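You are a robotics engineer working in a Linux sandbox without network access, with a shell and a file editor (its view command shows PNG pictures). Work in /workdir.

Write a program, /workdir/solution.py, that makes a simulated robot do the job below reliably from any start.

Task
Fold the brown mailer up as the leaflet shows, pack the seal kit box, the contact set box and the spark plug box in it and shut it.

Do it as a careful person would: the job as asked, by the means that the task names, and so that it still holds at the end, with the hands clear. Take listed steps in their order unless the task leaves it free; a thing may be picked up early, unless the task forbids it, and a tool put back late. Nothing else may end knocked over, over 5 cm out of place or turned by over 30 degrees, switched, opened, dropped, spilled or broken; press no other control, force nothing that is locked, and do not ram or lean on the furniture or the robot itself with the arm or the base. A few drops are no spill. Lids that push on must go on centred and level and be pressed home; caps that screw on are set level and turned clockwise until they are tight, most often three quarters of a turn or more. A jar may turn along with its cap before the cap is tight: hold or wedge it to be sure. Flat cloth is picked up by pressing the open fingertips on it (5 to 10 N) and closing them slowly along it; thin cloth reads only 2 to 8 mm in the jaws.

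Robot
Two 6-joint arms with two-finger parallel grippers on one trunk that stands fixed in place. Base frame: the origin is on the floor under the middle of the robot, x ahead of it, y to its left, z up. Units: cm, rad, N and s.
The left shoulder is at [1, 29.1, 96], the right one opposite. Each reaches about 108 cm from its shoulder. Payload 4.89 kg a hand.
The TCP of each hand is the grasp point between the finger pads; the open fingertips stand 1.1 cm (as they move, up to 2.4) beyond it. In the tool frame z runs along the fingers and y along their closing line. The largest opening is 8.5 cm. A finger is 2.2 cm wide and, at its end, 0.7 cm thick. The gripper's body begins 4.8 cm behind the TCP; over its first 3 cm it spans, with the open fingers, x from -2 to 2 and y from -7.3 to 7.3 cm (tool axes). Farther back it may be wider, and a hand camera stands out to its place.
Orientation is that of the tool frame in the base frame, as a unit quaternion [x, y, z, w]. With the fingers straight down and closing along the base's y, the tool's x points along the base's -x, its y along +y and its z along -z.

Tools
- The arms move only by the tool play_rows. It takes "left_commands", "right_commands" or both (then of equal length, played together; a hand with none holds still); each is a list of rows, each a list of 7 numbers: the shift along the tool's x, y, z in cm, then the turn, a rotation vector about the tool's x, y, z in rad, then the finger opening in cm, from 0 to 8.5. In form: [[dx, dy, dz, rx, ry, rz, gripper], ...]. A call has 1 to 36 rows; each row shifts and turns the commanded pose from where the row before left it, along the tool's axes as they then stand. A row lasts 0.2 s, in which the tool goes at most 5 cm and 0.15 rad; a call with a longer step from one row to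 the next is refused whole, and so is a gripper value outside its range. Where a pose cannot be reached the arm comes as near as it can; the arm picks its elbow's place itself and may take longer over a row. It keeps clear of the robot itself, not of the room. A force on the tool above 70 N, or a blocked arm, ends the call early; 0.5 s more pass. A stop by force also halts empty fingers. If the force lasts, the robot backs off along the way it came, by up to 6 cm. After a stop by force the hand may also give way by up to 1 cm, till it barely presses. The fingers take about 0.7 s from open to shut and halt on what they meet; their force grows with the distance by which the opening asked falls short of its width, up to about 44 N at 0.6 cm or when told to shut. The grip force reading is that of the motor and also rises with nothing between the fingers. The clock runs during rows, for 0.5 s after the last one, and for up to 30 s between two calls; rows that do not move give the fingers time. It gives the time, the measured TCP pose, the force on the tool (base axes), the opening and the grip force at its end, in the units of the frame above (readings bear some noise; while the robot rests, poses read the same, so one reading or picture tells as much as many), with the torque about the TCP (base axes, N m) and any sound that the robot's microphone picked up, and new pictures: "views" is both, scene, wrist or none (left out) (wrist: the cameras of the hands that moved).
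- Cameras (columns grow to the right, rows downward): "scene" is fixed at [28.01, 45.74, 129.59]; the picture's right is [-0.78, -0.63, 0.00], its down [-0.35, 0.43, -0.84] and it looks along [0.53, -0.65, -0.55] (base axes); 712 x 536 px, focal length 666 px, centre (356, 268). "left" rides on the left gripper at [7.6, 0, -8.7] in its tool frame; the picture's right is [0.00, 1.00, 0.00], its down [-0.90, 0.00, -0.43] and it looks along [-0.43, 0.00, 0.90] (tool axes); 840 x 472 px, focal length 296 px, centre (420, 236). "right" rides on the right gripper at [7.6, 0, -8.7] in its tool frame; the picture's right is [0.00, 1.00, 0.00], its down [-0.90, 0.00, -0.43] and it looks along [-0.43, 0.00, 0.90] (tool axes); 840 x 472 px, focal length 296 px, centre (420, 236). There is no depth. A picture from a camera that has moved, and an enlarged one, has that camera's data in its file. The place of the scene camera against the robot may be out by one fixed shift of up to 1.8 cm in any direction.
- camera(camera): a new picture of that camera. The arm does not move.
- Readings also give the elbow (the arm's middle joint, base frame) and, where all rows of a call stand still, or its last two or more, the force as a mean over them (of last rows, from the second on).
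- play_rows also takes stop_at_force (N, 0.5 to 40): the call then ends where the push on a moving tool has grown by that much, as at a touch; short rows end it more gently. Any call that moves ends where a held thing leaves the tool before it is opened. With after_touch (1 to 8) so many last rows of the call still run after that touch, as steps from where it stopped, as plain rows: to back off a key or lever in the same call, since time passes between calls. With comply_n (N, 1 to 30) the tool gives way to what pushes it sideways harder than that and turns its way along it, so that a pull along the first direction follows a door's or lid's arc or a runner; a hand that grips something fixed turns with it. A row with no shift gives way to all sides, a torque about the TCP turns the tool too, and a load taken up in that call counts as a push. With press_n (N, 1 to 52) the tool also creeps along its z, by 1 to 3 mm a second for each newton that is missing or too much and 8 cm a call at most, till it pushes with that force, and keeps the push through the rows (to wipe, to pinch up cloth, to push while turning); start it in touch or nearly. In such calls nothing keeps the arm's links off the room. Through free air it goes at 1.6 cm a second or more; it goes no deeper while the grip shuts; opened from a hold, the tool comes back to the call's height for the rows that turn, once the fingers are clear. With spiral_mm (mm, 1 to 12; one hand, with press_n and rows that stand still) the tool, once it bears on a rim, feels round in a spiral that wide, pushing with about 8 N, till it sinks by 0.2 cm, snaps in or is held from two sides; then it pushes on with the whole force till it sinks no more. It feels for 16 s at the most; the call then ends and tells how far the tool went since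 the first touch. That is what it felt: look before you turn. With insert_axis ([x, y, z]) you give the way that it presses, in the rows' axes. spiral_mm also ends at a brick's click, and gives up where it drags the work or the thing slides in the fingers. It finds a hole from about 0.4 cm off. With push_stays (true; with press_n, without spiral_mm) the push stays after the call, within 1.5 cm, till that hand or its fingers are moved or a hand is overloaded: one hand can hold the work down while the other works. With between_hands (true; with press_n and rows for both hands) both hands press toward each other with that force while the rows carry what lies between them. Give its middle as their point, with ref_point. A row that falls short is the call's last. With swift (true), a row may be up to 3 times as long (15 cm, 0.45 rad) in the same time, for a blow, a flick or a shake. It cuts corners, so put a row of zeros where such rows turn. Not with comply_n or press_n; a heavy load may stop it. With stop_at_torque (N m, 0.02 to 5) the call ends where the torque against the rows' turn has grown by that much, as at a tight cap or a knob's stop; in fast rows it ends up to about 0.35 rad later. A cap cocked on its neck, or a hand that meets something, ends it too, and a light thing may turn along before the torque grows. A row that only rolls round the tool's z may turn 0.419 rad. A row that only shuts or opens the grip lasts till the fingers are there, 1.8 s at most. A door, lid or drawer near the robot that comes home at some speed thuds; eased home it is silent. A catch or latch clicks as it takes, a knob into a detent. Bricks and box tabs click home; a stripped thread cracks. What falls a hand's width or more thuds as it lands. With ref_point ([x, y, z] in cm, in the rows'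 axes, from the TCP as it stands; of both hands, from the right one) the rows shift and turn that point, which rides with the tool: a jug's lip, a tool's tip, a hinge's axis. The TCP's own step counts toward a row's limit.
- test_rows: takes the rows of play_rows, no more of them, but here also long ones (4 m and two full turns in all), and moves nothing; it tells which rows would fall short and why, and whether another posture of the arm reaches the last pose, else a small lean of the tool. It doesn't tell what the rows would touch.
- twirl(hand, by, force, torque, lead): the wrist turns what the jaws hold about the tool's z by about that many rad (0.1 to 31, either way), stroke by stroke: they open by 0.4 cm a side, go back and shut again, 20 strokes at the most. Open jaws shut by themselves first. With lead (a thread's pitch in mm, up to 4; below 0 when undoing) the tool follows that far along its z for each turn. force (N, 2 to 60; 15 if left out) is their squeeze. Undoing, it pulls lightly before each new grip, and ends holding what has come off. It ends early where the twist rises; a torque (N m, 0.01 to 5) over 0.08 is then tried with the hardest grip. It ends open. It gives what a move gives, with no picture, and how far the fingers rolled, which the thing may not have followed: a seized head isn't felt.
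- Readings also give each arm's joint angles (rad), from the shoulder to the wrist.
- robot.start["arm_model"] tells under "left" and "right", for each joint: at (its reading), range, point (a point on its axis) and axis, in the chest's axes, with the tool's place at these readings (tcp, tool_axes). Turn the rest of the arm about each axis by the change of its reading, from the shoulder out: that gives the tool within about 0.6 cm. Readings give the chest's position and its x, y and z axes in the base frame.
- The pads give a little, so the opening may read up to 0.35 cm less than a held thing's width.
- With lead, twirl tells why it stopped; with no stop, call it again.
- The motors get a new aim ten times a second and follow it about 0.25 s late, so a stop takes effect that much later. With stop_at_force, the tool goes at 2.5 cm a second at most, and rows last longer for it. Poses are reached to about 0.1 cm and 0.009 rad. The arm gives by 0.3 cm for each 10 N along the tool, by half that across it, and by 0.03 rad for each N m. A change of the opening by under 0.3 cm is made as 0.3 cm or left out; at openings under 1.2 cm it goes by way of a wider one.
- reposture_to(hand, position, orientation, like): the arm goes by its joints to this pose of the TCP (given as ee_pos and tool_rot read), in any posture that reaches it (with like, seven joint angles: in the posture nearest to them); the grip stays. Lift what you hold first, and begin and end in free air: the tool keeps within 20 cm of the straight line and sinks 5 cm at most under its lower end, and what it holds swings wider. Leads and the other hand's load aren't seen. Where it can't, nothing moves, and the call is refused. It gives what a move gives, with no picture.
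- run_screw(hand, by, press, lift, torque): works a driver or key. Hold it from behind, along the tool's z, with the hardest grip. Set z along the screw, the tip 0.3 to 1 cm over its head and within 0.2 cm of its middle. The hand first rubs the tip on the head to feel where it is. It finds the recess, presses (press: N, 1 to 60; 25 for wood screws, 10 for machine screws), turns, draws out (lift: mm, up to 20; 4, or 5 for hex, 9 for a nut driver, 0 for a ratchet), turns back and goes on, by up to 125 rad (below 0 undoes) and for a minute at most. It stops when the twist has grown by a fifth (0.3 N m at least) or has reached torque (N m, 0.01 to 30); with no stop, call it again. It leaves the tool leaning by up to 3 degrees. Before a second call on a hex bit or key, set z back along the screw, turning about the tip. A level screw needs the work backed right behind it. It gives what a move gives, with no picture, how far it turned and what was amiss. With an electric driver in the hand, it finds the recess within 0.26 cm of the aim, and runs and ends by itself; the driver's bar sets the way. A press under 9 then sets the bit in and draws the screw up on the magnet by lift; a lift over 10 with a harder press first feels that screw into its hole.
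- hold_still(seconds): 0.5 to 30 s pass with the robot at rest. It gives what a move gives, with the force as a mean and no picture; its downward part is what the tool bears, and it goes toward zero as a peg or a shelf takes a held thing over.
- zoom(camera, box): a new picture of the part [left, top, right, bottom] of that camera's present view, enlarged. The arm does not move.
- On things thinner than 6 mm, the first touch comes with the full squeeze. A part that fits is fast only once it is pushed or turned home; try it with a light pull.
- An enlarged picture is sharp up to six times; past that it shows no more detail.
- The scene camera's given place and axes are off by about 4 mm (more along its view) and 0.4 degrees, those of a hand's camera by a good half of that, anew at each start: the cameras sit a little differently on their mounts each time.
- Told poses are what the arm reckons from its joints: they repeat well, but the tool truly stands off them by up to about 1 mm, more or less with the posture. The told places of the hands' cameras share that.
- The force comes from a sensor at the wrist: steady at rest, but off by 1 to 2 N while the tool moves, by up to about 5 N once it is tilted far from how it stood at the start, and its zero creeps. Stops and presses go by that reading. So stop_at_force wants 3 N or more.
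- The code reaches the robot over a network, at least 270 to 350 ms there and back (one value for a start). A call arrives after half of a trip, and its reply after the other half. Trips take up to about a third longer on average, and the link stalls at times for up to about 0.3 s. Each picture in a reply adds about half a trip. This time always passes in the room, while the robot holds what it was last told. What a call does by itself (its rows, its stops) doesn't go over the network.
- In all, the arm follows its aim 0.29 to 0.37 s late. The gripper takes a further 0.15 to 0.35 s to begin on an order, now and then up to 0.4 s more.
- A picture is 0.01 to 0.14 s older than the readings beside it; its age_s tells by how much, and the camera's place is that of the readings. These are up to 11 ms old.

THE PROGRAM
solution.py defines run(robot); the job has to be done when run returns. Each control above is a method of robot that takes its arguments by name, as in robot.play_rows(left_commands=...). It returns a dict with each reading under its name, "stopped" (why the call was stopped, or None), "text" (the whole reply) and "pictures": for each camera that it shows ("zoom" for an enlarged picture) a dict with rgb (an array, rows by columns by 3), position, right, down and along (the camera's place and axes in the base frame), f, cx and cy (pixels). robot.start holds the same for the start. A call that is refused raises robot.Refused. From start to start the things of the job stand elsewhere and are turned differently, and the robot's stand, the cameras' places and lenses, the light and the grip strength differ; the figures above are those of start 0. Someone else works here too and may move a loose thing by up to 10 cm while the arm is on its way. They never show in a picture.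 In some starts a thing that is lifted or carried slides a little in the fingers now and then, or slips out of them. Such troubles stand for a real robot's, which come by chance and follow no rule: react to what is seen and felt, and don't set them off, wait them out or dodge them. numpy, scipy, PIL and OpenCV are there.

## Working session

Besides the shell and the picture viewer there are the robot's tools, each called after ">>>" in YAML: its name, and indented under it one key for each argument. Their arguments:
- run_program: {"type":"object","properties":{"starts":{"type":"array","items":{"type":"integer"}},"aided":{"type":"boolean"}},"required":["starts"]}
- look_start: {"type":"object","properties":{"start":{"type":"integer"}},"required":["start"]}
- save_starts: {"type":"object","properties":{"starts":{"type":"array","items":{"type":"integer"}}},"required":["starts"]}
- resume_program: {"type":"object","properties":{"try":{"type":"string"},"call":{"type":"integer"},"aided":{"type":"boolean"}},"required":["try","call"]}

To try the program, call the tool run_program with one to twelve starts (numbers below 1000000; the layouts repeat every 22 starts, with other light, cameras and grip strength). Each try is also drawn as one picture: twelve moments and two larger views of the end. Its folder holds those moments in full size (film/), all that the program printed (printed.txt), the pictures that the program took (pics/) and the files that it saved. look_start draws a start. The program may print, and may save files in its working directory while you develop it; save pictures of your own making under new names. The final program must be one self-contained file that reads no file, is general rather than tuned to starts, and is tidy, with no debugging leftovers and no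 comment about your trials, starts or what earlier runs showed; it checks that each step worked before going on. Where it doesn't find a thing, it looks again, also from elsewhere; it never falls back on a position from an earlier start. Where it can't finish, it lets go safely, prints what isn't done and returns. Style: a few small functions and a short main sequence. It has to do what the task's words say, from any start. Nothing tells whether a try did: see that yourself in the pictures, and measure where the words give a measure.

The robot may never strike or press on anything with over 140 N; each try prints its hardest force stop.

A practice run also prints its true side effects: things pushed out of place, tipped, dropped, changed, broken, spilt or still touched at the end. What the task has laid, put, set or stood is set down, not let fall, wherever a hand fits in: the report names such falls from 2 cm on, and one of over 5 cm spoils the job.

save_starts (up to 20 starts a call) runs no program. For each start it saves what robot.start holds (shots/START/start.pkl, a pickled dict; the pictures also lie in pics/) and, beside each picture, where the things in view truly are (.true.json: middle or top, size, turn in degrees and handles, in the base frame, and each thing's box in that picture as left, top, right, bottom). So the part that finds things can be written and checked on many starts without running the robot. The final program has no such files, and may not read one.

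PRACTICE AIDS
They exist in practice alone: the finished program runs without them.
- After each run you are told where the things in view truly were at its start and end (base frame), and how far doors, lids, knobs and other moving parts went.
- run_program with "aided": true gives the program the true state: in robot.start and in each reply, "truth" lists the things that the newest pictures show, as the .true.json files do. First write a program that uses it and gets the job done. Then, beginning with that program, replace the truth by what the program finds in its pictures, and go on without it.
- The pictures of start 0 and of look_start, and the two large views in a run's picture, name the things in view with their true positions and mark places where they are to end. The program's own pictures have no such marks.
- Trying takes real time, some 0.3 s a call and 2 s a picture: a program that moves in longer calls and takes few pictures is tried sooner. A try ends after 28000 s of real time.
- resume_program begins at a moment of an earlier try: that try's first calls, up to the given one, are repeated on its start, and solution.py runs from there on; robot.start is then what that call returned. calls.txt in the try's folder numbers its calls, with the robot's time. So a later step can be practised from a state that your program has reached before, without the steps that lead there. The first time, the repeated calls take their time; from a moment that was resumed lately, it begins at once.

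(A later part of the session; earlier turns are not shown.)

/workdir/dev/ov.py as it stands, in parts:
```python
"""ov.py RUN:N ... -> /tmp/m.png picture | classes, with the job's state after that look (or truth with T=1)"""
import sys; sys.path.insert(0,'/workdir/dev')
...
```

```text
truly, at the start (base frame, cm): brown mailer middle [60.2, 12.8, 74.1], turned -66.0 degrees; seal kit box middle [76.4, -17.2, 74.9], turned -97.0 degrees; brown mailer inside top [60.6, 13.0, 74.3], turned -66.0 degrees; contact set box middle [81.4, -1.6, 74.9], turned 52.0 degrees; spark plug box middle [88.7, 37.6, 75.1], turned 67.0 degrees; brown mailer left inner wall middle [52.3, 30.2, 74.1], turned to 0.0 degrees (shut 90.0, open 0.0); brown mailer left wall top middle [53.6, 27.3, 74.1], turned to 0.0 degrees (shut 90.0, open 0.0); brown mailer left outer wall middle [55.0, 24.4, 74.1], turned to -0.0 degrees (shut 90.0, open 0.0); brown mailer left back ear middle [62.9, 27.2, 74.1], turned to 0.0 degrees (shut 90.0, open 0.0); brown mailer right front ear middle [57.5, -1.6, 74.1], turned to -0.0 degrees (shut 90.0, open 0.0); brown mailer left lid wing middle [71.3, 29.7, 74.1], turned to 0.0 degrees (shut 90.0, open 0.0); brown mailer left front ear middle [47.6, 20.2, 74.1], turned to -0.0 degrees (shut 90.0, open 0.0); brown mailer right inner wall middle [68.2, -4.7, 74.1], turned to 0.0 degrees (shut 90.0, open 0.0); brown mailer right wall top middle [66.9, -1.8, 74.1], turned to 0.0 degrees (shut 90.0, open 0.0); brown mailer right outer wall middle [65.5, 1.2, 74.1], turned to -0.0 degrees (shut 90.0, open 0.0); brown mailer back wall middle [68.0, 16.3, 74.1], turned to -0.0 degrees (shut 90.0, open 0.0)
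truly, at the end (base frame, cm): brown mailer right wall top middle [63.4, -5.9, 79.9], turned to 93.8 degrees (shut 90.0, open 0.0); brown mailer left wall top middle [62.8, 13.1, 79.9], turned to 93.4 degrees (shut 90.0, open 0.0); brown mailer right outer wall middle [63.4, -6.3, 77.1], turned to 89.5 degrees (shut 90.0, open 0.0); brown mailer left outer wall middle [62.8, 13.4, 77.1], turned to 89.5 degrees (shut 90.0, open 0.0); brown mailer right lid wing middle [63.4, -5.2, 77.6], turned to 88.9 degrees (shut 90.0, open 0.0); brown mailer left lid wing middle [62.8, 12.3, 77.6], turned to 88.9 degrees (shut 90.0, open 0.0); brown mailer right inner wall middle [63.4, -5.6, 77.1], turned to 85.5 degrees (shut 90.0, open 0.0); brown mailer left inner wall middle [62.8, 12.7, 77.1], turned to 85.8 degrees (shut 90.0, open 0.0); brown mailer lid middle [63.1, 3.6, 79.7], turned to 91.1 degrees (shut 90.0, open 0.0); brown mailer front wall middle [57.4, 3.4, 77.0], turned to 89.1 degrees (shut 90.0, open 0.0); brown mailer tuck flap middle [57.7, 3.4, 76.9], turned to 88.5 degrees (shut 90.0, open 0.0); brown mailer back wall middle [68.7, 3.8, 77.1], turned to 91.3 degrees (shut 90.0, open 0.0)
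truly, parts that move: brown mailer left inner wall turns from 90 (shut) to 0 (open) degrees: 0 at the start, 0 to 112 on the way, 85.8 at the end; brown mailer left wall top turns from 90 (shut) to 0 (open) degrees: 0 at the start, 0 to 93.5 on the way, 93.4 at the end; brown mailer left outer wall turns from 90 (shut) to 0 (open) degrees: -0 at the start, -0 to 90.7 on the way, 89.5 at the end; brown mailer left back ear turns from 90 (shut) to 0 (open) degrees: 0 at the start, -70.7 to 171.4 on the way, 89.5 at the end; brown mailer right front ear turns from 90 (shut) to 0 (open) degrees: -0 at the start, -73.6 to 168.8 on the way, 89.5 at the end; brown mailer left lid wing turns from 90 (shut) to 0 (open) degrees: 0 at the start, -1 to 98.6 on the way, 88.9 at the end; brown mailer left front ear turns from 90 (shut) to 0 (open) degrees: -0 at the start, -72.9 to 172 on the way, 89.5 at the end; brown mailer right inner wall turns from 90 (shut) to 0 (open) degrees: 0 at the start, 0 to 107.9 on the way, 85.5 at the end
The mailer is folded, packed and shut.

start 444: the program ran to its end; ended at 655 s after 271 calls; force stops 0; side effects: none; picture: runs/048_start444/film.png
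truly, at the start (base frame, cm): brown mailer middle [70.9, 0.5, 74.1], turned -105.0 degrees; seal kit box middle [80.5, -25.7, 74.9], turned -139.0 degrees; brown mailer inside top [71.3, 0.4, 74.3], turned -105.0 degrees; contact set box middle [93.7, -20.0, 74.9], turned 169.0 degrees; spark plug box middle [96.8, 41.8, 75.1], turned 92.0 degrees; brown mailer right inner wall middle [65.9, -18.0, 74.1], turned to 0.0 degrees (shut 90.0, open 0.0); brown mailer right wall top middle [66.7, -14.9, 74.1], turned to 0.0 degrees (shut 90.0, open 0.0); brown mailer right outer wall middle [67.6, -11.8, 74.1], turned to -0.0 degrees (shut 90.0, open 0.0); brown mailer right back ear middle [75.9, -13.3, 74.1], turned to 0.0 degrees (shut 90.0, open 0.0); brown mailer right front ear middle [59.7, -8.8, 74.1], turned to -0.0 degrees (shut 90.0, open 0.0); brown mailer left front ear middle [65.9, 14.3, 74.1], turned to -0.0 degrees (shut 90.0, open 0.0); brown mailer right lid wing middle [84.5, -14.4, 74.1], turned to 0.0 degrees (shut 90.0, open 0.0); brown mailer front wall middle [62.7, 2.7, 74.1], turned to 0.0 degrees (shut 90.0, open 0.0); brown mailer left outer wall middle [74.3, 12.8, 74.1], turned to -0.0 degrees (shut 90.0, open 0.0); brown mailer left wall top middle [75.1, 15.9, 74.1], turned to 0.0 degrees (shut 90.0, open 0.0); brown mailer back wall middle [79.2, -1.7, 74.1], turned to -0.0 degrees (shut 90.0, open 0.0)
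truly, at the end (base frame, cm): brown mailer left wall top middle [65.9, 11.5, 79.9], turned to 93.2 degrees (shut 90.0, open 0.0); brown mailer right wall top middle [65.4, -7.6, 79.9], turned to 93.8 degrees (shut 90.0, open 0.0); brown mailer left outer wall middle [65.9, 11.8, 77.1], turned to 89.5 degrees (shut 90.0, open 0.0); brown mailer left lid wing middle [65.9, 10.7, 77.6], turned to 88.9 degrees (shut 90.0, open 0.0); brown mailer right outer wall middle [65.4, -7.9, 77.1], turned to 89.5 degrees (shut 90.0, open 0.0); brown mailer right lid wing middle [65.5, -6.8, 77.6], turned to 88.9 degrees (shut 90.0, open 0.0); brown mailer left inner wall middle [65.8, 11.1, 77.1], turned to 86.1 degrees (shut 90.0, open 0.0); brown mailer right inner wall middle [65.5, -7.2, 77.1], turned to 85.5 degrees (shut 90.0, open 0.0); brown mailer lid middle [65.7, 2.0, 79.7], turned to 91.1 degrees (shut 90.0, open 0.0); brown mailer front wall middle [60.0, 2.1, 77.0], turned to 89.1 degrees (shut 90.0, open 0.0); brown mailer tuck flap middle [60.3, 2.1, 76.9], turned to 88.4 degrees (shut 90.0, open 0.0); brown mailer back wall middle [71.2, 1.8, 77.1], turned to 91.3 degrees (shut 90.0, open 0.0)
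truly, parts that move: brown mailer right inner wall turns from 90 (shut) to 0 (open) degrees: 0 at the start, 0 to 106.2 on the way, 85.5 at the end; brown mailer right wall top turns from 90 (shut) to 0 (open) degrees: 0 at the start, 0 to 98 on the way, 93.8 at the end; brown mailer right outer wall turns from 90 (shut) to 0 (open) degrees: -0 at the start, -0 to 90.4 on the way, 89.5 at the end; brown mailer right back ear turns from 90 (shut) to 0 (open) degrees: 0 at the start, -70.4 to 161.9 on the way, 89.5 at the end; brown mailer right front ear turns from 90 (shut) to 0 (open) degrees: -0 at the start, -73.4 to 172 on the way, 89.5 at the end; brown mailer left front ear turns from 90 (shut) to 0 (open) degrees: -0 at the start, -72.8 to 172 on the way, 89.5 at the end; brown mailer right lid wing turns from 90 (shut) to 0 (open) degrees: 0 at the start, -1.2 to 99.1 on the way, 88.9 at the end; brown mailer front wall turns from 90 (shut) to 0 (open) degrees: 0 at the start, -0.3 to 159.7 on the way, 89.1 at the end
The mailer is folded, packed and shut.

start 445: the program ran to its end; ended at 634 s after 272 calls; force stops 0; side effects: none; picture: runs/048_start445/film.png
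truly, at the start (base frame, cm): brown mailer middle [73.5, 4.7, 74.1], turned -77.0 degrees; seal kit box middle [88.6, -19.9, 74.9], turned -99.0 degrees; brown mailer inside top [73.8, 4.8, 74.3], turned -77.0 degrees; contact set box middle [77.0, -23.2, 74.9], turned -74.0 degrees; spark plug box middle [85.1, 37.1, 75.1], turned -81.0 degrees; brown mailer right inner wall middle [77.7, -14.0, 74.1], turned to 0.0 degrees (shut 90.0, open 0.0); brown mailer right wall top middle [77.0, -10.9, 74.1], turned to 0.0 degrees (shut 90.0, open 0.0); brown mailer right front ear middle [67.9, -8.8, 74.1], turned to -0.0 degrees (shut 90.0, open 0.0); brown mailer right outer wall middle [76.3, -7.7, 74.1], turned to -0.0 degrees (shut 90.0, open 0.0); brown mailer left front ear middle [62.6, 14.6, 74.1], turned to -0.0 degrees (shut 90.0, open 0.0); brown mailer right back ear middle [84.3, -5.1, 74.1], turned to 0.0 degrees (shut 90.0, open 0.0); brown mailer left inner wall middle [69.3, 23.4, 74.1], turned to 0.0 degrees (shut 90.0, open 0.0); brown mailer left wall top middle [70.0, 20.3, 74.1], turned to 0.0 degrees (shut 90.0, open 0.0); brown mailer left outer wall middle [70.7, 17.2, 74.1], turned to -0.0 degrees (shut 90.0, open 0.0); brown mailer front wall middle [65.1, 2.9, 74.1], turned to 0.0 degrees (shut 90.0, open 0.0); brown mailer right lid wing middle [92.5, -2.1, 74.1], turned to 0.0 degrees (shut 90.0, open 0.0)
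truly, at the end (base frame, cm): brown mailer left wall top middle [71.9, 13.0, 79.9], turned to 93.5 degrees (shut 90.0, open 0.0); brown mailer right wall top middle [72.3, -6.1, 79.9], turned to 93.8 degrees (shut 90.0, open 0.0); brown mailer left outer wall middle [71.9, 13.3, 77.1], turned to 89.5 degrees (shut 90.0, open 0.0); brown mailer left lid wing middle [72.0, 12.2, 77.6], turned to 88.9 degrees (shut 90.0, open 0.0); brown mailer right outer wall middle [72.3, -6.4, 77.1], turned to 89.5 degrees (shut 90.0, open 0.0); brown mailer right lid wing middle [72.3, -5.3, 77.6], turned to 88.9 degrees (shut 90.0, open 0.0); brown mailer left inner wall middle [71.9, 12.6, 77.1], turned to 85.8 degrees (shut 90.0, open 0.0); brown mailer right inner wall middle [72.2, -5.7, 77.1], turned to 85.5 degrees (shut 90.0, open 0.0); brown mailer lid middle [72.1, 3.4, 79.7], turned to 91.1 degrees (shut 90.0, open 0.0); brown mailer front wall middle [66.4, 3.3, 77.0], turned to 89.1 degrees (shut 90.0, open 0.0); brown mailer tuck flap middle [66.7, 3.3, 76.9], turned to 88.5 degrees (shut 90.0, open 0.0); brown mailer back wall middle [77.7, 3.5, 77.1], turned to 91.3 degrees (shut 90.0, open 0.0)
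truly, parts that move: brown mailer right inner wall turns from 90 (shut) to 0 (open) degrees: 0 at the start, 0 to 106.5 on the way, 85.5 at the end; brown mailer right wall top turns from 90 (shut) to 0 (open) degrees: 0 at the start, 0 to 98.7 on the way, 93.8 at the end; brown mailer right front ear turns from 90 (shut) to 0 (open) degrees: -0 at the start, -73.1 to 168.3 on the way, 89.5 at the end; brown mailer right outer wall turns from 90 (shut) to 0 (open) degrees: -0 at the start, -0 to 90.4 on the way, 89.5 at the end; brown mailer left front ear turns from 90 (shut) to 0 (open) degrees: -0 at the start, -72.9 to 172 on the way, 89.5 at the end; brown mailer right back ear turns from 90 (shut) to 0 (open) degrees: 0 at the start, -68.9 to 164.5 on the way, 89.5 at the end; brown mailer left inner wall turns from 90 (shut) to 0 (open) degrees: 0 at the start, 0 to 111.5 on the way, 85.8 at the end; brown mailer left wall top turns from 90 (shut) to 0 (open) degrees: 0 at the start, 0 to 95.2 on the way, 93.5 at the end
The mailer is folded, packed and shut.

start 446: the program ran to its end; ended at 693 s after 297 calls; force stops 0; side effects: none; picture: runs/048_start446/film.png
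truly, at the start (base frame, cm): brown mailer middle [74.7, 1.3, 74.1], turned -55.0 degrees; seal kit box middle [96.1, -19.3, 74.9], turned -147.0 degrees; brown mailer inside top [75.0, 1.5, 74.3], turned -55.0 degrees; contact set box middle [67.7, -22.7, 74.9], turned 134.0 degrees; spark plug box middle [86.7, 38.3, 75.1], turned -31.0 degrees; brown mailer left inner wall middle [63.7, 17.0, 74.1], turned to 0.0 degrees (shut 90.0, open 0.0); brown mailer left wall top middle [65.6, 14.4, 74.1], turned to 0.0 degrees (shut 90.0, open 0.0); brown mailer left outer wall middle [67.4, 11.8, 74.1], turned to -0.0 degrees (shut 90.0, open 0.0); brown mailer left back ear middle [74.7, 16.0, 74.1], turned to 0.0 degrees (shut 90.0, open 0.0); brown mailer left front ear middle [60.9, 6.3, 74.1], turned to -0.0 degrees (shut 90.0, open 0.0); brown mailer left lid wing middle [82.5, 19.9, 74.1], turned to 0.0 degrees (shut 90.0, open 0.0); brown mailer right front ear middle [74.6, -13.3, 74.1], turned to -0.0 degrees (shut 90.0, open 0.0); brown mailer front wall middle [67.7, -3.6, 74.1], turned to 0.0 degrees (shut 90.0, open 0.0); brown mailer back wall middle [81.7, 6.2, 74.1], turned to -0.0 degrees (shut 90.0, open 0.0); brown mailer right outer wall middle [82.0, -9.2, 74.1], turned to -0.0 degrees (shut 90.0, open 0.0); brown mailer right wall top middle [83.8, -11.8, 74.1], turned to 0.0 degrees (shut 90.0, open 0.0)
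truly, at the end (base frame, cm): brown mailer left wall top middle [66.3, 11.0, 79.9], turned to 93.4 degrees (shut 90.0, open 0.0); brown mailer right wall top middle [66.7, -8.0, 79.9], turned to 93.8 degrees (shut 90.0, open 0.0); brown mailer left outer wall middle [66.3, 11.4, 77.1], turned to 89.5 degrees (shut 90.0, open 0.0); brown mailer right outer wall middle [66.8, -8.3, 77.1], turned to 89.5 degrees (shut 90.0, open 0.0); brown mailer left lid wing middle [66.4, 10.3, 77.6], turned to 88.9 degrees (shut 90.0, open 0.0); brown mailer right lid wing middle [66.8, -7.2, 77.6], turned to 88.9 degrees (shut 90.0, open 0.0); brown mailer left inner wall middle [66.3, 10.6, 77.1], turned to 85.8 degrees (shut 90.0, open 0.0); brown mailer right inner wall middle [66.7, -7.6, 77.1], turned to 85.5 degrees (shut 90.0, open 0.0); brown mailer lid middle [66.6, 1.5, 79.7], turned to 91.1 degrees (shut 90.0, open 0.0); brown mailer front wall middle [60.8, 1.4, 77.0], turned to 89.1 degrees (shut 90.0, open 0.0); brown mailer tuck flap middle [61.1, 1.4, 76.9], turned to 88.4 degrees (shut 90.0, open 0.0); brown mailer back wall middle [72.1, 1.6, 77.1], turned to 91.3 degrees (shut 90.0, open 0.0)
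truly, parts that move: brown mailer left inner wall turns from 90 (shut) to 0 (open) degrees: 0 at the start, 0 to 113 on the way, 85.8 at the end; brown mailer left wall top turns from 90 (shut) to 0 (open) degrees: 0 at the start, 0 to 95 on the way, 93.4 at the end; brown mailer left outer wall turns from 90 (shut) to 0 (open) degrees: -0 at the start, -0 to 91 on the way, 89.5 at the end; brown mailer left back ear turns from 90 (shut) to 0 (open) degrees: 0 at the start, -69.1 to 172 on the way, 89.5 at the end; brown mailer left front ear turns from 90 (shut) to 0 (open) degrees: -0 at the start, -72.7 to 172 on the way, 89.5 at the end; brown mailer left lid wing turns from 90 (shut) to 0 (open) degrees: 0 at the start, -0.6 to 99.2 on the way, 88.9 at the end; brown mailer right front ear turns from 90 (shut) to 0 (open) degrees: -0 at the start, -72.7 to 170.8 on the way, 89.5 at the end; brown mailer front wall turns from 90 (shut) to 0 (open) degrees: 0 at the start, -0.7 to 159.5 on the way, 89.1 at the end
move the seal kit box out of the way: stopped in row 2 (right hand): the held thing left the tool; the commanded pose is now the measured one
The mailer is folded, packed and shut.

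start 447: the program ran to its end; ended at 652 s after 288 calls; force stops 0; side effects: none; picture: runs/048_start447/film.png
truly, at the start (base frame, cm): brown mailer middle [69.5, 6.0, 74.1], turned -64.0 degrees; seal kit box middle [78.3, -25.5, 74.9], turned -42.0 degrees; brown mailer inside top [69.9, 6.2, 74.3], turned -64.0 degrees; contact set box middle [89.5, -12.3, 74.9], turned -82.0 degrees; spark plug box middle [90.5, 26.8, 75.1], turned 132.0 degrees; brown mailer left inner wall middle [61.0, 23.2, 74.1], turned to 0.0 degrees (shut 90.0, open 0.0); brown mailer left wall top middle [62.4, 20.3, 74.1], turned to 0.0 degrees (shut 90.0, open 0.0); brown mailer left outer wall middle [63.9, 17.4, 74.1], turned to -0.0 degrees (shut 90.0, open 0.0); brown mailer left front ear middle [56.7, 13.0, 74.1], turned to -0.0 degrees (shut 90.0, open 0.0); brown mailer left back ear middle [71.8, 20.5, 74.1], turned to 0.0 degrees (shut 90.0, open 0.0); brown mailer left lid wing middle [80.0, 23.3, 74.1], turned to 0.0 degrees (shut 90.0, open 0.0); brown mailer front wall middle [61.9, 2.2, 74.1], turned to 0.0 degrees (shut 90.0, open 0.0); brown mailer back wall middle [77.2, 9.8, 74.1], turned to -0.0 degrees (shut 90.0, open 0.0); brown mailer lid middle [84.7, 13.5, 74.1], turned to -0.0 degrees (shut 90.0, open 0.0); brown mailer right inner wall middle [78.0, -11.2, 74.1], turned to 0.0 degrees (shut 90.0, open 0.0); brown mailer right front ear middle [67.3, -8.5, 74.1], turned to -0.0 degrees (shut 90.0, open 0.0)
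truly, at the end (base frame, cm): brown mailer right wall top middle [62.5, -5.6, 79.9], turned to 93.7 degrees (shut 90.0, open 0.0); brown mailer left wall top middle [62.2, 13.5, 79.9], turned to 93.1 degrees (shut 90.0, open 0.0); brown mailer right outer wall middle [62.5, -5.9, 77.1], turned to 89.5 degrees (shut 90.0, open 0.0); brown mailer left outer wall middle [62.2, 13.8, 77.1], turned to 89.5 degrees (shut 90.0, open 0.0); brown mailer right lid wing middle [62.5, -4.8, 77.6], turned to 88.9 degrees (shut 90.0, open 0.0); brown mailer left lid wing middle [62.2, 12.7, 77.6], turned to 88.9 degrees (shut 90.0, open 0.0); brown mailer right inner wall middle [62.5, -5.2, 77.1], turned to 85.6 degrees (shut 90.0, open 0.0); brown mailer left inner wall middle [62.2, 13.1, 77.1], turned to 86.2 degrees (shut 90.0, open 0.0); brown mailer lid middle [62.4, 4.0, 79.7], turned to 91.1 degrees (shut 90.0, open 0.0); brown mailer front wall middle [56.7, 3.9, 77.0], turned to 89.1 degrees (shut 90.0, open 0.0); brown mailer tuck flap middle [57.0, 3.9, 76.9], turned to 88.5 degrees (shut 90.0, open 0.0); brown mailer back wall middle [67.9, 4.0, 77.1], turned to 91.3 degrees (shut 90.0, open 0.0)
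truly, parts that move: brown mailer left inner wall turns from 90 (shut) to 0 (open) degrees: 0 at the start, 0 to 111.1 on the way, 86.2 at the end; brown mailer left wall top turns from 90 (shut) to 0 (open) degrees: 0 at the start, 0 to 93.1 on the way, 93.1 at the end; brown mailer left outer wall turns from 90 (shut) to 0 (open) degrees: -0 at the start, -0 to 90.8 on the way, 89.5 at the end; brown mailer left front ear turns from 90 (shut) to 0 (open) degrees: -0 at the start, -72.7 to 172 on the way, 89.5 at the end; brown mailer left back ear turns from 90 (shut) to 0 (open) degrees: 0 at the start, -71.1 to 171.5 on the way, 89.5 at the end; brown mailer left lid wing turns from 90 (shut) to 0 (open) degrees: 0 at the start, 0 to 96.8 on the way, 88.9 at the end; brown mailer front wall turns from 90 (shut) to 0 (open) degrees: 0 at the start, 0 to 159.5 on the way, 89.1 at the end; brown mailer back wall turns from 90 (shut) to 0 (open) degrees: -0 at the start, -0 to 159 on the way, 91.3 at the end
The mailer is folded, packed and shut.

start 448: the program ran to its end; ended at 647 s after 272 calls; force stops 0; side effects: none; picture: runs/048_start448/film.png
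truly, at the start (base frame, cm): brown mailer middle [65.1, 5.0, 74.1], turned -99.0 degrees; seal kit box middle [76.4, -31.3, 74.9], turned -173.0 degrees; brown mailer inside top [65.5, 4.9, 74.3], turned -99.0 degrees; contact set box middle [100.3, -20.1, 74.9], turned -178.0 degrees; spark plug box middle [76.5, 36.6, 75.1], turned -56.0 degrees; brown mailer right inner wall middle [62.2, -14.0, 74.1], turned to 0.0 degrees (shut 90.0, open 0.0); brown mailer right wall top middle [62.7, -10.9, 74.1], turned to 0.0 degrees (shut 90.0, open 0.0); brown mailer left front ear middle [58.5, 18.1, 74.1], turned to -0.0 degrees (shut 90.0, open 0.0); brown mailer right back ear middle [71.6, -8.2, 74.1], turned to 0.0 degrees (shut 90.0, open 0.0); brown mailer right outer wall middle [63.1, -7.7, 74.1], turned to -0.0 degrees (shut 90.0, open 0.0); brown mailer front wall middle [56.6, 6.2, 74.1], turned to 0.0 degrees (shut 90.0, open 0.0); brown mailer left outer wall middle [67.0, 17.6, 74.1], turned to -0.0 degrees (shut 90.0, open 0.0); brown mailer left wall top middle [67.5, 20.8, 74.1], turned to 0.0 degrees (shut 90.0, open 0.0); brown mailer left inner wall middle [67.9, 23.9, 74.1], turned to 0.0 degrees (shut 90.0, open 0.0); brown mailer right lid wing middle [80.3, -8.3, 74.1], turned to 0.0 degrees (shut 90.0, open 0.0); brown mailer right front ear middle [54.9, -5.6, 74.1], turned to -0.0 degrees (shut 90.0, open 0.0)
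truly, at the end (base frame, cm): brown mailer right wall top middle [62.3, -5.6, 79.9], turned to 93.8 degrees (shut 90.0, open 0.0); brown mailer left wall top middle [62.3, 13.5, 79.9], turned to 93.6 degrees (shut 90.0, open 0.0); brown mailer right outer wall middle [62.3, -5.9, 77.1], turned to 89.5 degrees (shut 90.0, open 0.0); brown mailer left outer wall middle [62.3, 13.8, 77.1], turned to 89.5 degrees (shut 90.0, open 0.0); brown mailer right lid wing middle [62.3, -4.8, 77.6], turned to 88.9 degrees (shut 90.0, open 0.0); brown mailer left lid wing middle [62.3, 12.7, 77.6], turned to 88.9 degrees (shut 90.0, open 0.0); brown mailer right inner wall middle [62.3, -5.2, 77.1], turned to 85.5 degrees (shut 90.0, open 0.0); brown mailer left inner wall middle [62.3, 13.1, 77.1], turned to 85.7 degrees (shut 90.0, open 0.0); brown mailer lid middle [62.3, 4.0, 79.7], turned to 91.1 degrees (shut 90.0, open 0.0); brown mailer front wall middle [56.6, 4.0, 77.0], turned to 89.1 degrees (shut 90.0, open 0.0); brown mailer tuck flap middle [56.9, 4.0, 76.9], turned to 88.5 degrees (shut 90.0, open 0.0); brown mailer back wall middle [67.8, 3.9, 77.1], turned to 91.3 degrees (shut 90.0, open 0.0)
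truly, parts that move: brown mailer right inner wall turns from 90 (shut) to 0 (open) degrees: 0 at the start, 0 to 110.3 on the way, 85.5 at the end; brown mailer right wall top turns from 90 (shut) to 0 (open) degrees: 0 at the start, -1 to 98.5 on the way, 93.8 at the end; brown mailer left front ear turns from 90 (shut) to 0 (open) degrees: -0 at the start, -72.8 to 172 on the way, 89.5 at the end; brown mailer right back ear turns from 90 (shut) to 0 (open) degrees: 0 at the start, -70.7 to 162.9 on the way, 89.5 at the end; brown mailer right outer wall turns from 90 (shut) to 0 (open) degrees: -0 at the start, -0 to 90.5 on the way, 89.5 at the end; brown mailer front wall turns from 90 (shut) to 0 (open) degrees: 0 at the start, 0 to 159.8 on the way, 89.1 at the end; brown mailer left outer wall turns from 90 (shut) to 0 (open) degrees: -0 at the start, -0 to 90.5 on the way, 89.5 at the end; brown mailer left wall top turns from 90 (shut) to 0 (open) degrees: 0 at the start, 0 to 95.3 on the way, 93.6 at the end
The mailer is folded, packed and shut.

start 449: the program ran to its end; ended at 671 s after 285 calls; force stops 0; side effects: none; picture: runs/048_start449/film.png
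truly, at the start (base frame, cm): brown mailer middle [75.5, 4.8, 74.1], turned -85.0 degrees; seal kit box middle [96.0, -23.9, 74.9], turned 172.0 degrees; brown mailer inside top [75.9, 4.8, 74.3], turned -85.0 degrees; contact set box middle [85.1, -23.4, 74.9], turned 92.0 degrees; spark plug box middle [91.4, 25.4, 75.1], turned -6.0 degrees; brown mailer left front ear middle [66.1, 16.0, 74.1], turned to -0.0 degrees (shut 90.0, open 0.0); brown mailer right inner wall middle [77.0, -14.3, 74.1], turned to 0.0 degrees (shut 90.0, open 0.0); brown mailer left wall top middle [74.2, 20.7, 74.1], turned to 0.0 degrees (shut 90.0, open 0.0); brown mailer left outer wall middle [74.5, 17.5, 74.1], turned to -0.0 degrees (shut 90.0, open 0.0); brown mailer left inner wall middle [73.9, 23.9, 74.1], turned to 0.0 degrees (shut 90.0, open 0.0); brown mailer right front ear middle [68.1, -7.9, 74.1], turned to -0.0 degrees (shut 90.0, open 0.0); brown mailer right wall top middle [76.8, -11.2, 74.1], turned to 0.0 degrees (shut 90.0, open 0.0); brown mailer front wall middle [67.0, 4.1, 74.1], turned to 0.0 degrees (shut 90.0, open 0.0); brown mailer right outer wall middle [76.5, -7.9, 74.1], turned to -0.0 degrees (shut 90.0, open 0.0); brown mailer left back ear middle [82.9, 17.4, 74.1], turned to 0.0 degrees (shut 90.0, open 0.0); brown mailer right back ear middle [84.9, -6.5, 74.1], turned to 0.0 degrees (shut 90.0, open 0.0)
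truly, at the end (base frame, cm): brown mailer left wall top middle [65.4, 12.7, 79.9], turned to 92.4 degrees (shut 90.0, open 0.0); brown mailer right wall top middle [66.3, -6.3, 79.9], turned to 93.8 degrees (shut 90.0, open 0.0); brown mailer left outer wall middle [65.4, 13.1, 77.1], turned to 89.5 degrees (shut 90.0, open 0.0); brown mailer right outer wall middle [66.3, -6.6, 77.1], turned to 89.5 degrees (shut 90.0, open 0.0); brown mailer left lid wing middle [65.5, 12.0, 77.6], turned to 88.9 degrees (shut 90.0, open 0.0); brown mailer right lid wing middle [66.3, -5.5, 77.6], turned to 88.9 degrees (shut 90.0, open 0.0); brown mailer left inner wall middle [65.4, 12.4, 77.1], turned to 86.9 degrees (shut 90.0, open 0.0); brown mailer right inner wall middle [66.3, -5.9, 77.1], turned to 85.5 degrees (shut 90.0, open 0.0); brown mailer lid middle [65.9, 3.2, 79.7], turned to 91.1 degrees (shut 90.0, open 0.0); brown mailer front wall middle [60.2, 3.0, 77.0], turned to 89.1 degrees (shut 90.0, open 0.0); brown mailer tuck flap middle [60.5, 3.0, 76.9], turned to 88.4 degrees (shut 90.0, open 0.0); brown mailer back wall middle [71.4, 3.5, 77.1], turned to 91.3 degrees (shut 90.0, open 0.0)
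truly, parts that move: brown mailer left front ear turns from 90 (shut) to 0 (open) degrees: -0 at the start, -72.8 to 172 on the way, 89.5 at the end; brown mailer right inner wall turns from 90 (shut) to 0 (open) degrees: 0 at the start, 0 to 109.6 on the way, 85.5 at the end; brown mailer left wall top turns from 90 (shut) to 0 (open) degrees: 0 at the start, 0 to 92.5 on the way, 92.4 at the end; brown mailer left outer wall turns from 90 (shut) to 0 (open) degrees: -0 at the start, -0 to 90.6 on the way, 89.5 at the end; brown mailer left inner wall turns from 90 (shut) to 0 (open) degrees: 0 at the start, 0 to 111.6 on the way, 86.9 at the end; brown mailer right front ear turns from 90 (shut) to 0 (open) degrees: -0 at the start, -72.8 to 171.1 on the way, 89.5 at the end; brown mailer right wall top turns from 90 (shut) to 0 (open) degrees: 0 at the start, 0 to 98.6 on the way, 93.8 at the end; brown mailer front wall turns from 90 (shut) to 0 (open) degrees: 0 at the start, 0 to 159.5 on the way, 89.1 at the end
pack the boxes: stopped in row 13 (left hand): the held thing left the tool; the commanded pose is now the measured one
The mailer is folded, packed and shut.

start 450: the program ran to its end; ended at 682 s after 288 calls; force stops 0; side effects: none; picture: runs/048_start450/film.png
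truly, at the start (base frame, cm): brown mailer middle [75.7, -7.6, 74.1], turned -69.0 degrees; seal kit box middle [67.7, -30.0, 74.9], turned -95.0 degrees; brown mailer inside top [76.0, -7.5, 74.3], turned -69.0 degrees; contact set box middle [94.2, -25.1, 74.9], turned -40.0 degrees; spark plug box middle [97.9, 22.2, 75.1], turned 155.0 degrees; brown mailer left front ear middle [63.6, 0.6, 74.1], turned to -0.0 degrees (shut 90.0, open 0.0); brown mailer left inner wall middle [68.9, 10.3, 74.1], turned to 0.0 degrees (shut 90.0, open 0.0); brown mailer left wall top middle [70.1, 7.3, 74.1], turned to 0.0 degrees (shut 90.0, open 0.0); brown mailer left outer wall middle [71.2, 4.3, 74.1], turned to -0.0 degrees (shut 90.0, open 0.0); brown mailer left back ear middle [79.3, 6.5, 74.1], turned to 0.0 degrees (shut 90.0, open 0.0); brown mailer right front ear middle [72.0, -21.8, 74.1], turned to -0.0 degrees (shut 90.0, open 0.0); brown mailer front wall middle [67.7, -10.6, 74.1], turned to 0.0 degrees (shut 90.0, open 0.0); brown mailer right inner wall middle [82.4, -25.6, 74.1], turned to 0.0 degrees (shut 90.0, open 0.0); brown mailer right wall top middle [81.3, -22.6, 74.1], turned to 0.0 degrees (shut 90.0, open 0.0); brown mailer right outer wall middle [80.2, -19.6, 74.1], turned to -0.0 degrees (shut 90.0, open 0.0); brown mailer back wall middle [83.7, -4.6, 74.1], turned to -0.0 degrees (shut 90.0, open 0.0)
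truly, at the end (base frame, cm): brown mailer right wall top middle [66.3, -13.0, 79.9], turned to 93.8 degrees (shut 90.0, open 0.0); brown mailer left wall top middle [66.1, 6.1, 79.9], turned to 93.6 degrees (shut 90.0, open 0.0); brown mailer right outer wall middle [66.3, -13.3, 77.1], turned to 89.5 degrees (shut 90.0, open 0.0); brown mailer left outer wall middle [66.1, 6.4, 77.1], turned to 89.5 degrees (shut 90.0, open 0.0); brown mailer right lid wing middle [66.3, -12.2, 77.6], turned to 88.9 degrees (shut 90.0, open 0.0); brown mailer left lid wing middle [66.1, 5.3, 77.6], turned to 88.9 degrees (shut 90.0, open 0.0); brown mailer right inner wall middle [66.3, -12.6, 77.1], turned to 85.5 degrees (shut 90.0, open 0.0); brown mailer left inner wall middle [66.1, 5.7, 77.1], turned to 85.7 degrees (shut 90.0, open 0.0); brown mailer lid middle [66.2, -3.4, 79.7], turned to 91.1 degrees (shut 90.0, open 0.0); brown mailer front wall middle [60.5, -3.5, 77.0], turned to 89.1 degrees (shut 90.0, open 0.0); brown mailer tuck flap middle [60.8, -3.5, 76.9], turned to 88.4 degrees (shut 90.0, open 0.0); brown mailer back wall middle [71.8, -3.4, 77.1], turned to 91.3 degrees (shut 90.0, open 0.0)
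truly, parts that move: brown mailer left front ear turns from 90 (shut) to 0 (open) degrees: -0 at the start, -72.4 to 172 on the way, 89.5 at the end; brown mailer left inner wall turns from 90 (shut) to 0 (open) degrees: 0 at the start, 0 to 110.6 on the way, 85.7 at the end; brown mailer left wall top turns from 90 (shut) to 0 (open) degrees: 0 at the start, 0 to 95 on the way, 93.6 at the end; brown mailer left outer wall turns from 90 (shut) to 0 (open) degrees: -0 at the start, -0 to 90.7 on the way, 89.5 at the end; brown mailer left back ear turns from 90 (shut) to 0 (open) degrees: 0 at the start, -67.3 to 172 on the way, 89.5 at the end; brown mailer right front ear turns from 90 (shut) to 0 (open) degrees: -0 at the start, -73 to 170.3 on the way, 89.5 at the end; brown mailer front wall turns from 90 (shut) to 0 (open) degrees: 0 at the start, -1.2 to 159.5 on the way, 89.1 at the end; brown mailer right inner wall turns from 90 (shut) to 0 (open) degrees: 0 at the start, 0 to 109 on the way, 85.5 at the end
The mailer is folded, packed and shut.
```

```bash
cd /workdir/runs/048_start446; ls pics | tail -24 | tr '\n' ' '; ls film; cat printed.txt
```

```text
303_left.json 303_left.png 304_right.json 304_right.png 306_left.json 306_left.png 307_right.json 307_right.png 323_left.json 323_left.png 324_right.json 324_right.png 326_left.json 326_left.png 327_right.json 327_right.png 339_left.json 339_left.png 340_right.json 340_right.png 342_left.json 342_left.png 343_right.json 343_right.png 00_0s.png
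01_25s.png
02_66s.png
03_89s.png
04_116s.png
05_152s.png
06_226s.png
07_282s.png
08_356s.png
09_446s.png
10_622s.png
11_693s.png
move the seal kit box out of the way: stopped in row 2 (right hand): the held thing left the tool; the commanded pose is now the measured one
The mailer is folded, packed and shut.
```

View /workdir/runs/048_start449/film.png

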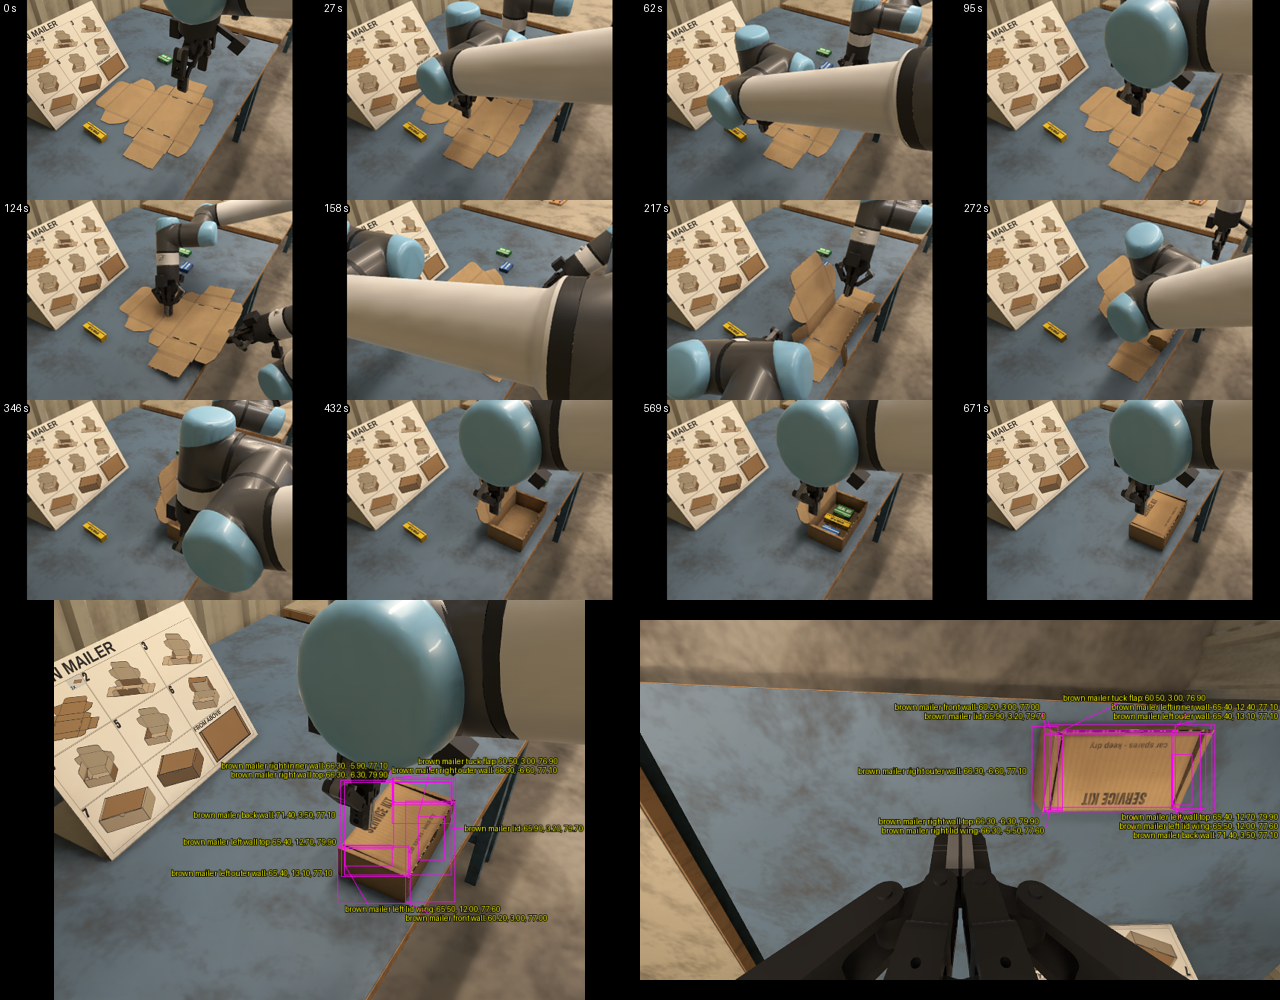

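```bash
cat > /workdir/dev/sheet.py <<'E'
"""sheet.py RUNDIRS -> /tmp/m.png: the look just before the lid is brought down, and the last low side look"""
import sys,glob,cv2,numpy as np,os
T=[]
for d in sys.argv[1:]:
    R=sorted(glob.glob(d+'/pics/*_right.png')); L=sorted(glob.glob(d+'/pics/*_left.png')); ims=[]
    for f,box in ((L[-4],(130,40,430,240)),(R[-1],(240,40,660,320))):
        im=cv2.imread(f)[box[1]:box[3],box[0]:box[2]]; ims.append(cv2.resize(im,(300,200)))
    T.append(cv2.putText(np.hstack(ims),d[-3:],(4,20),0,.7,(0,255,255),2))
T+=[T[0]*0]*(-len(T)%3)
cv2.imwrite('/tmp/m.png',np.vstack([np.hstack(T[i:i+3]) for i in range(0,len(T),3)]))
E
python3 /workdir/dev/sheet.py /workdir/runs/048_start*
```

```text
(no output)
```

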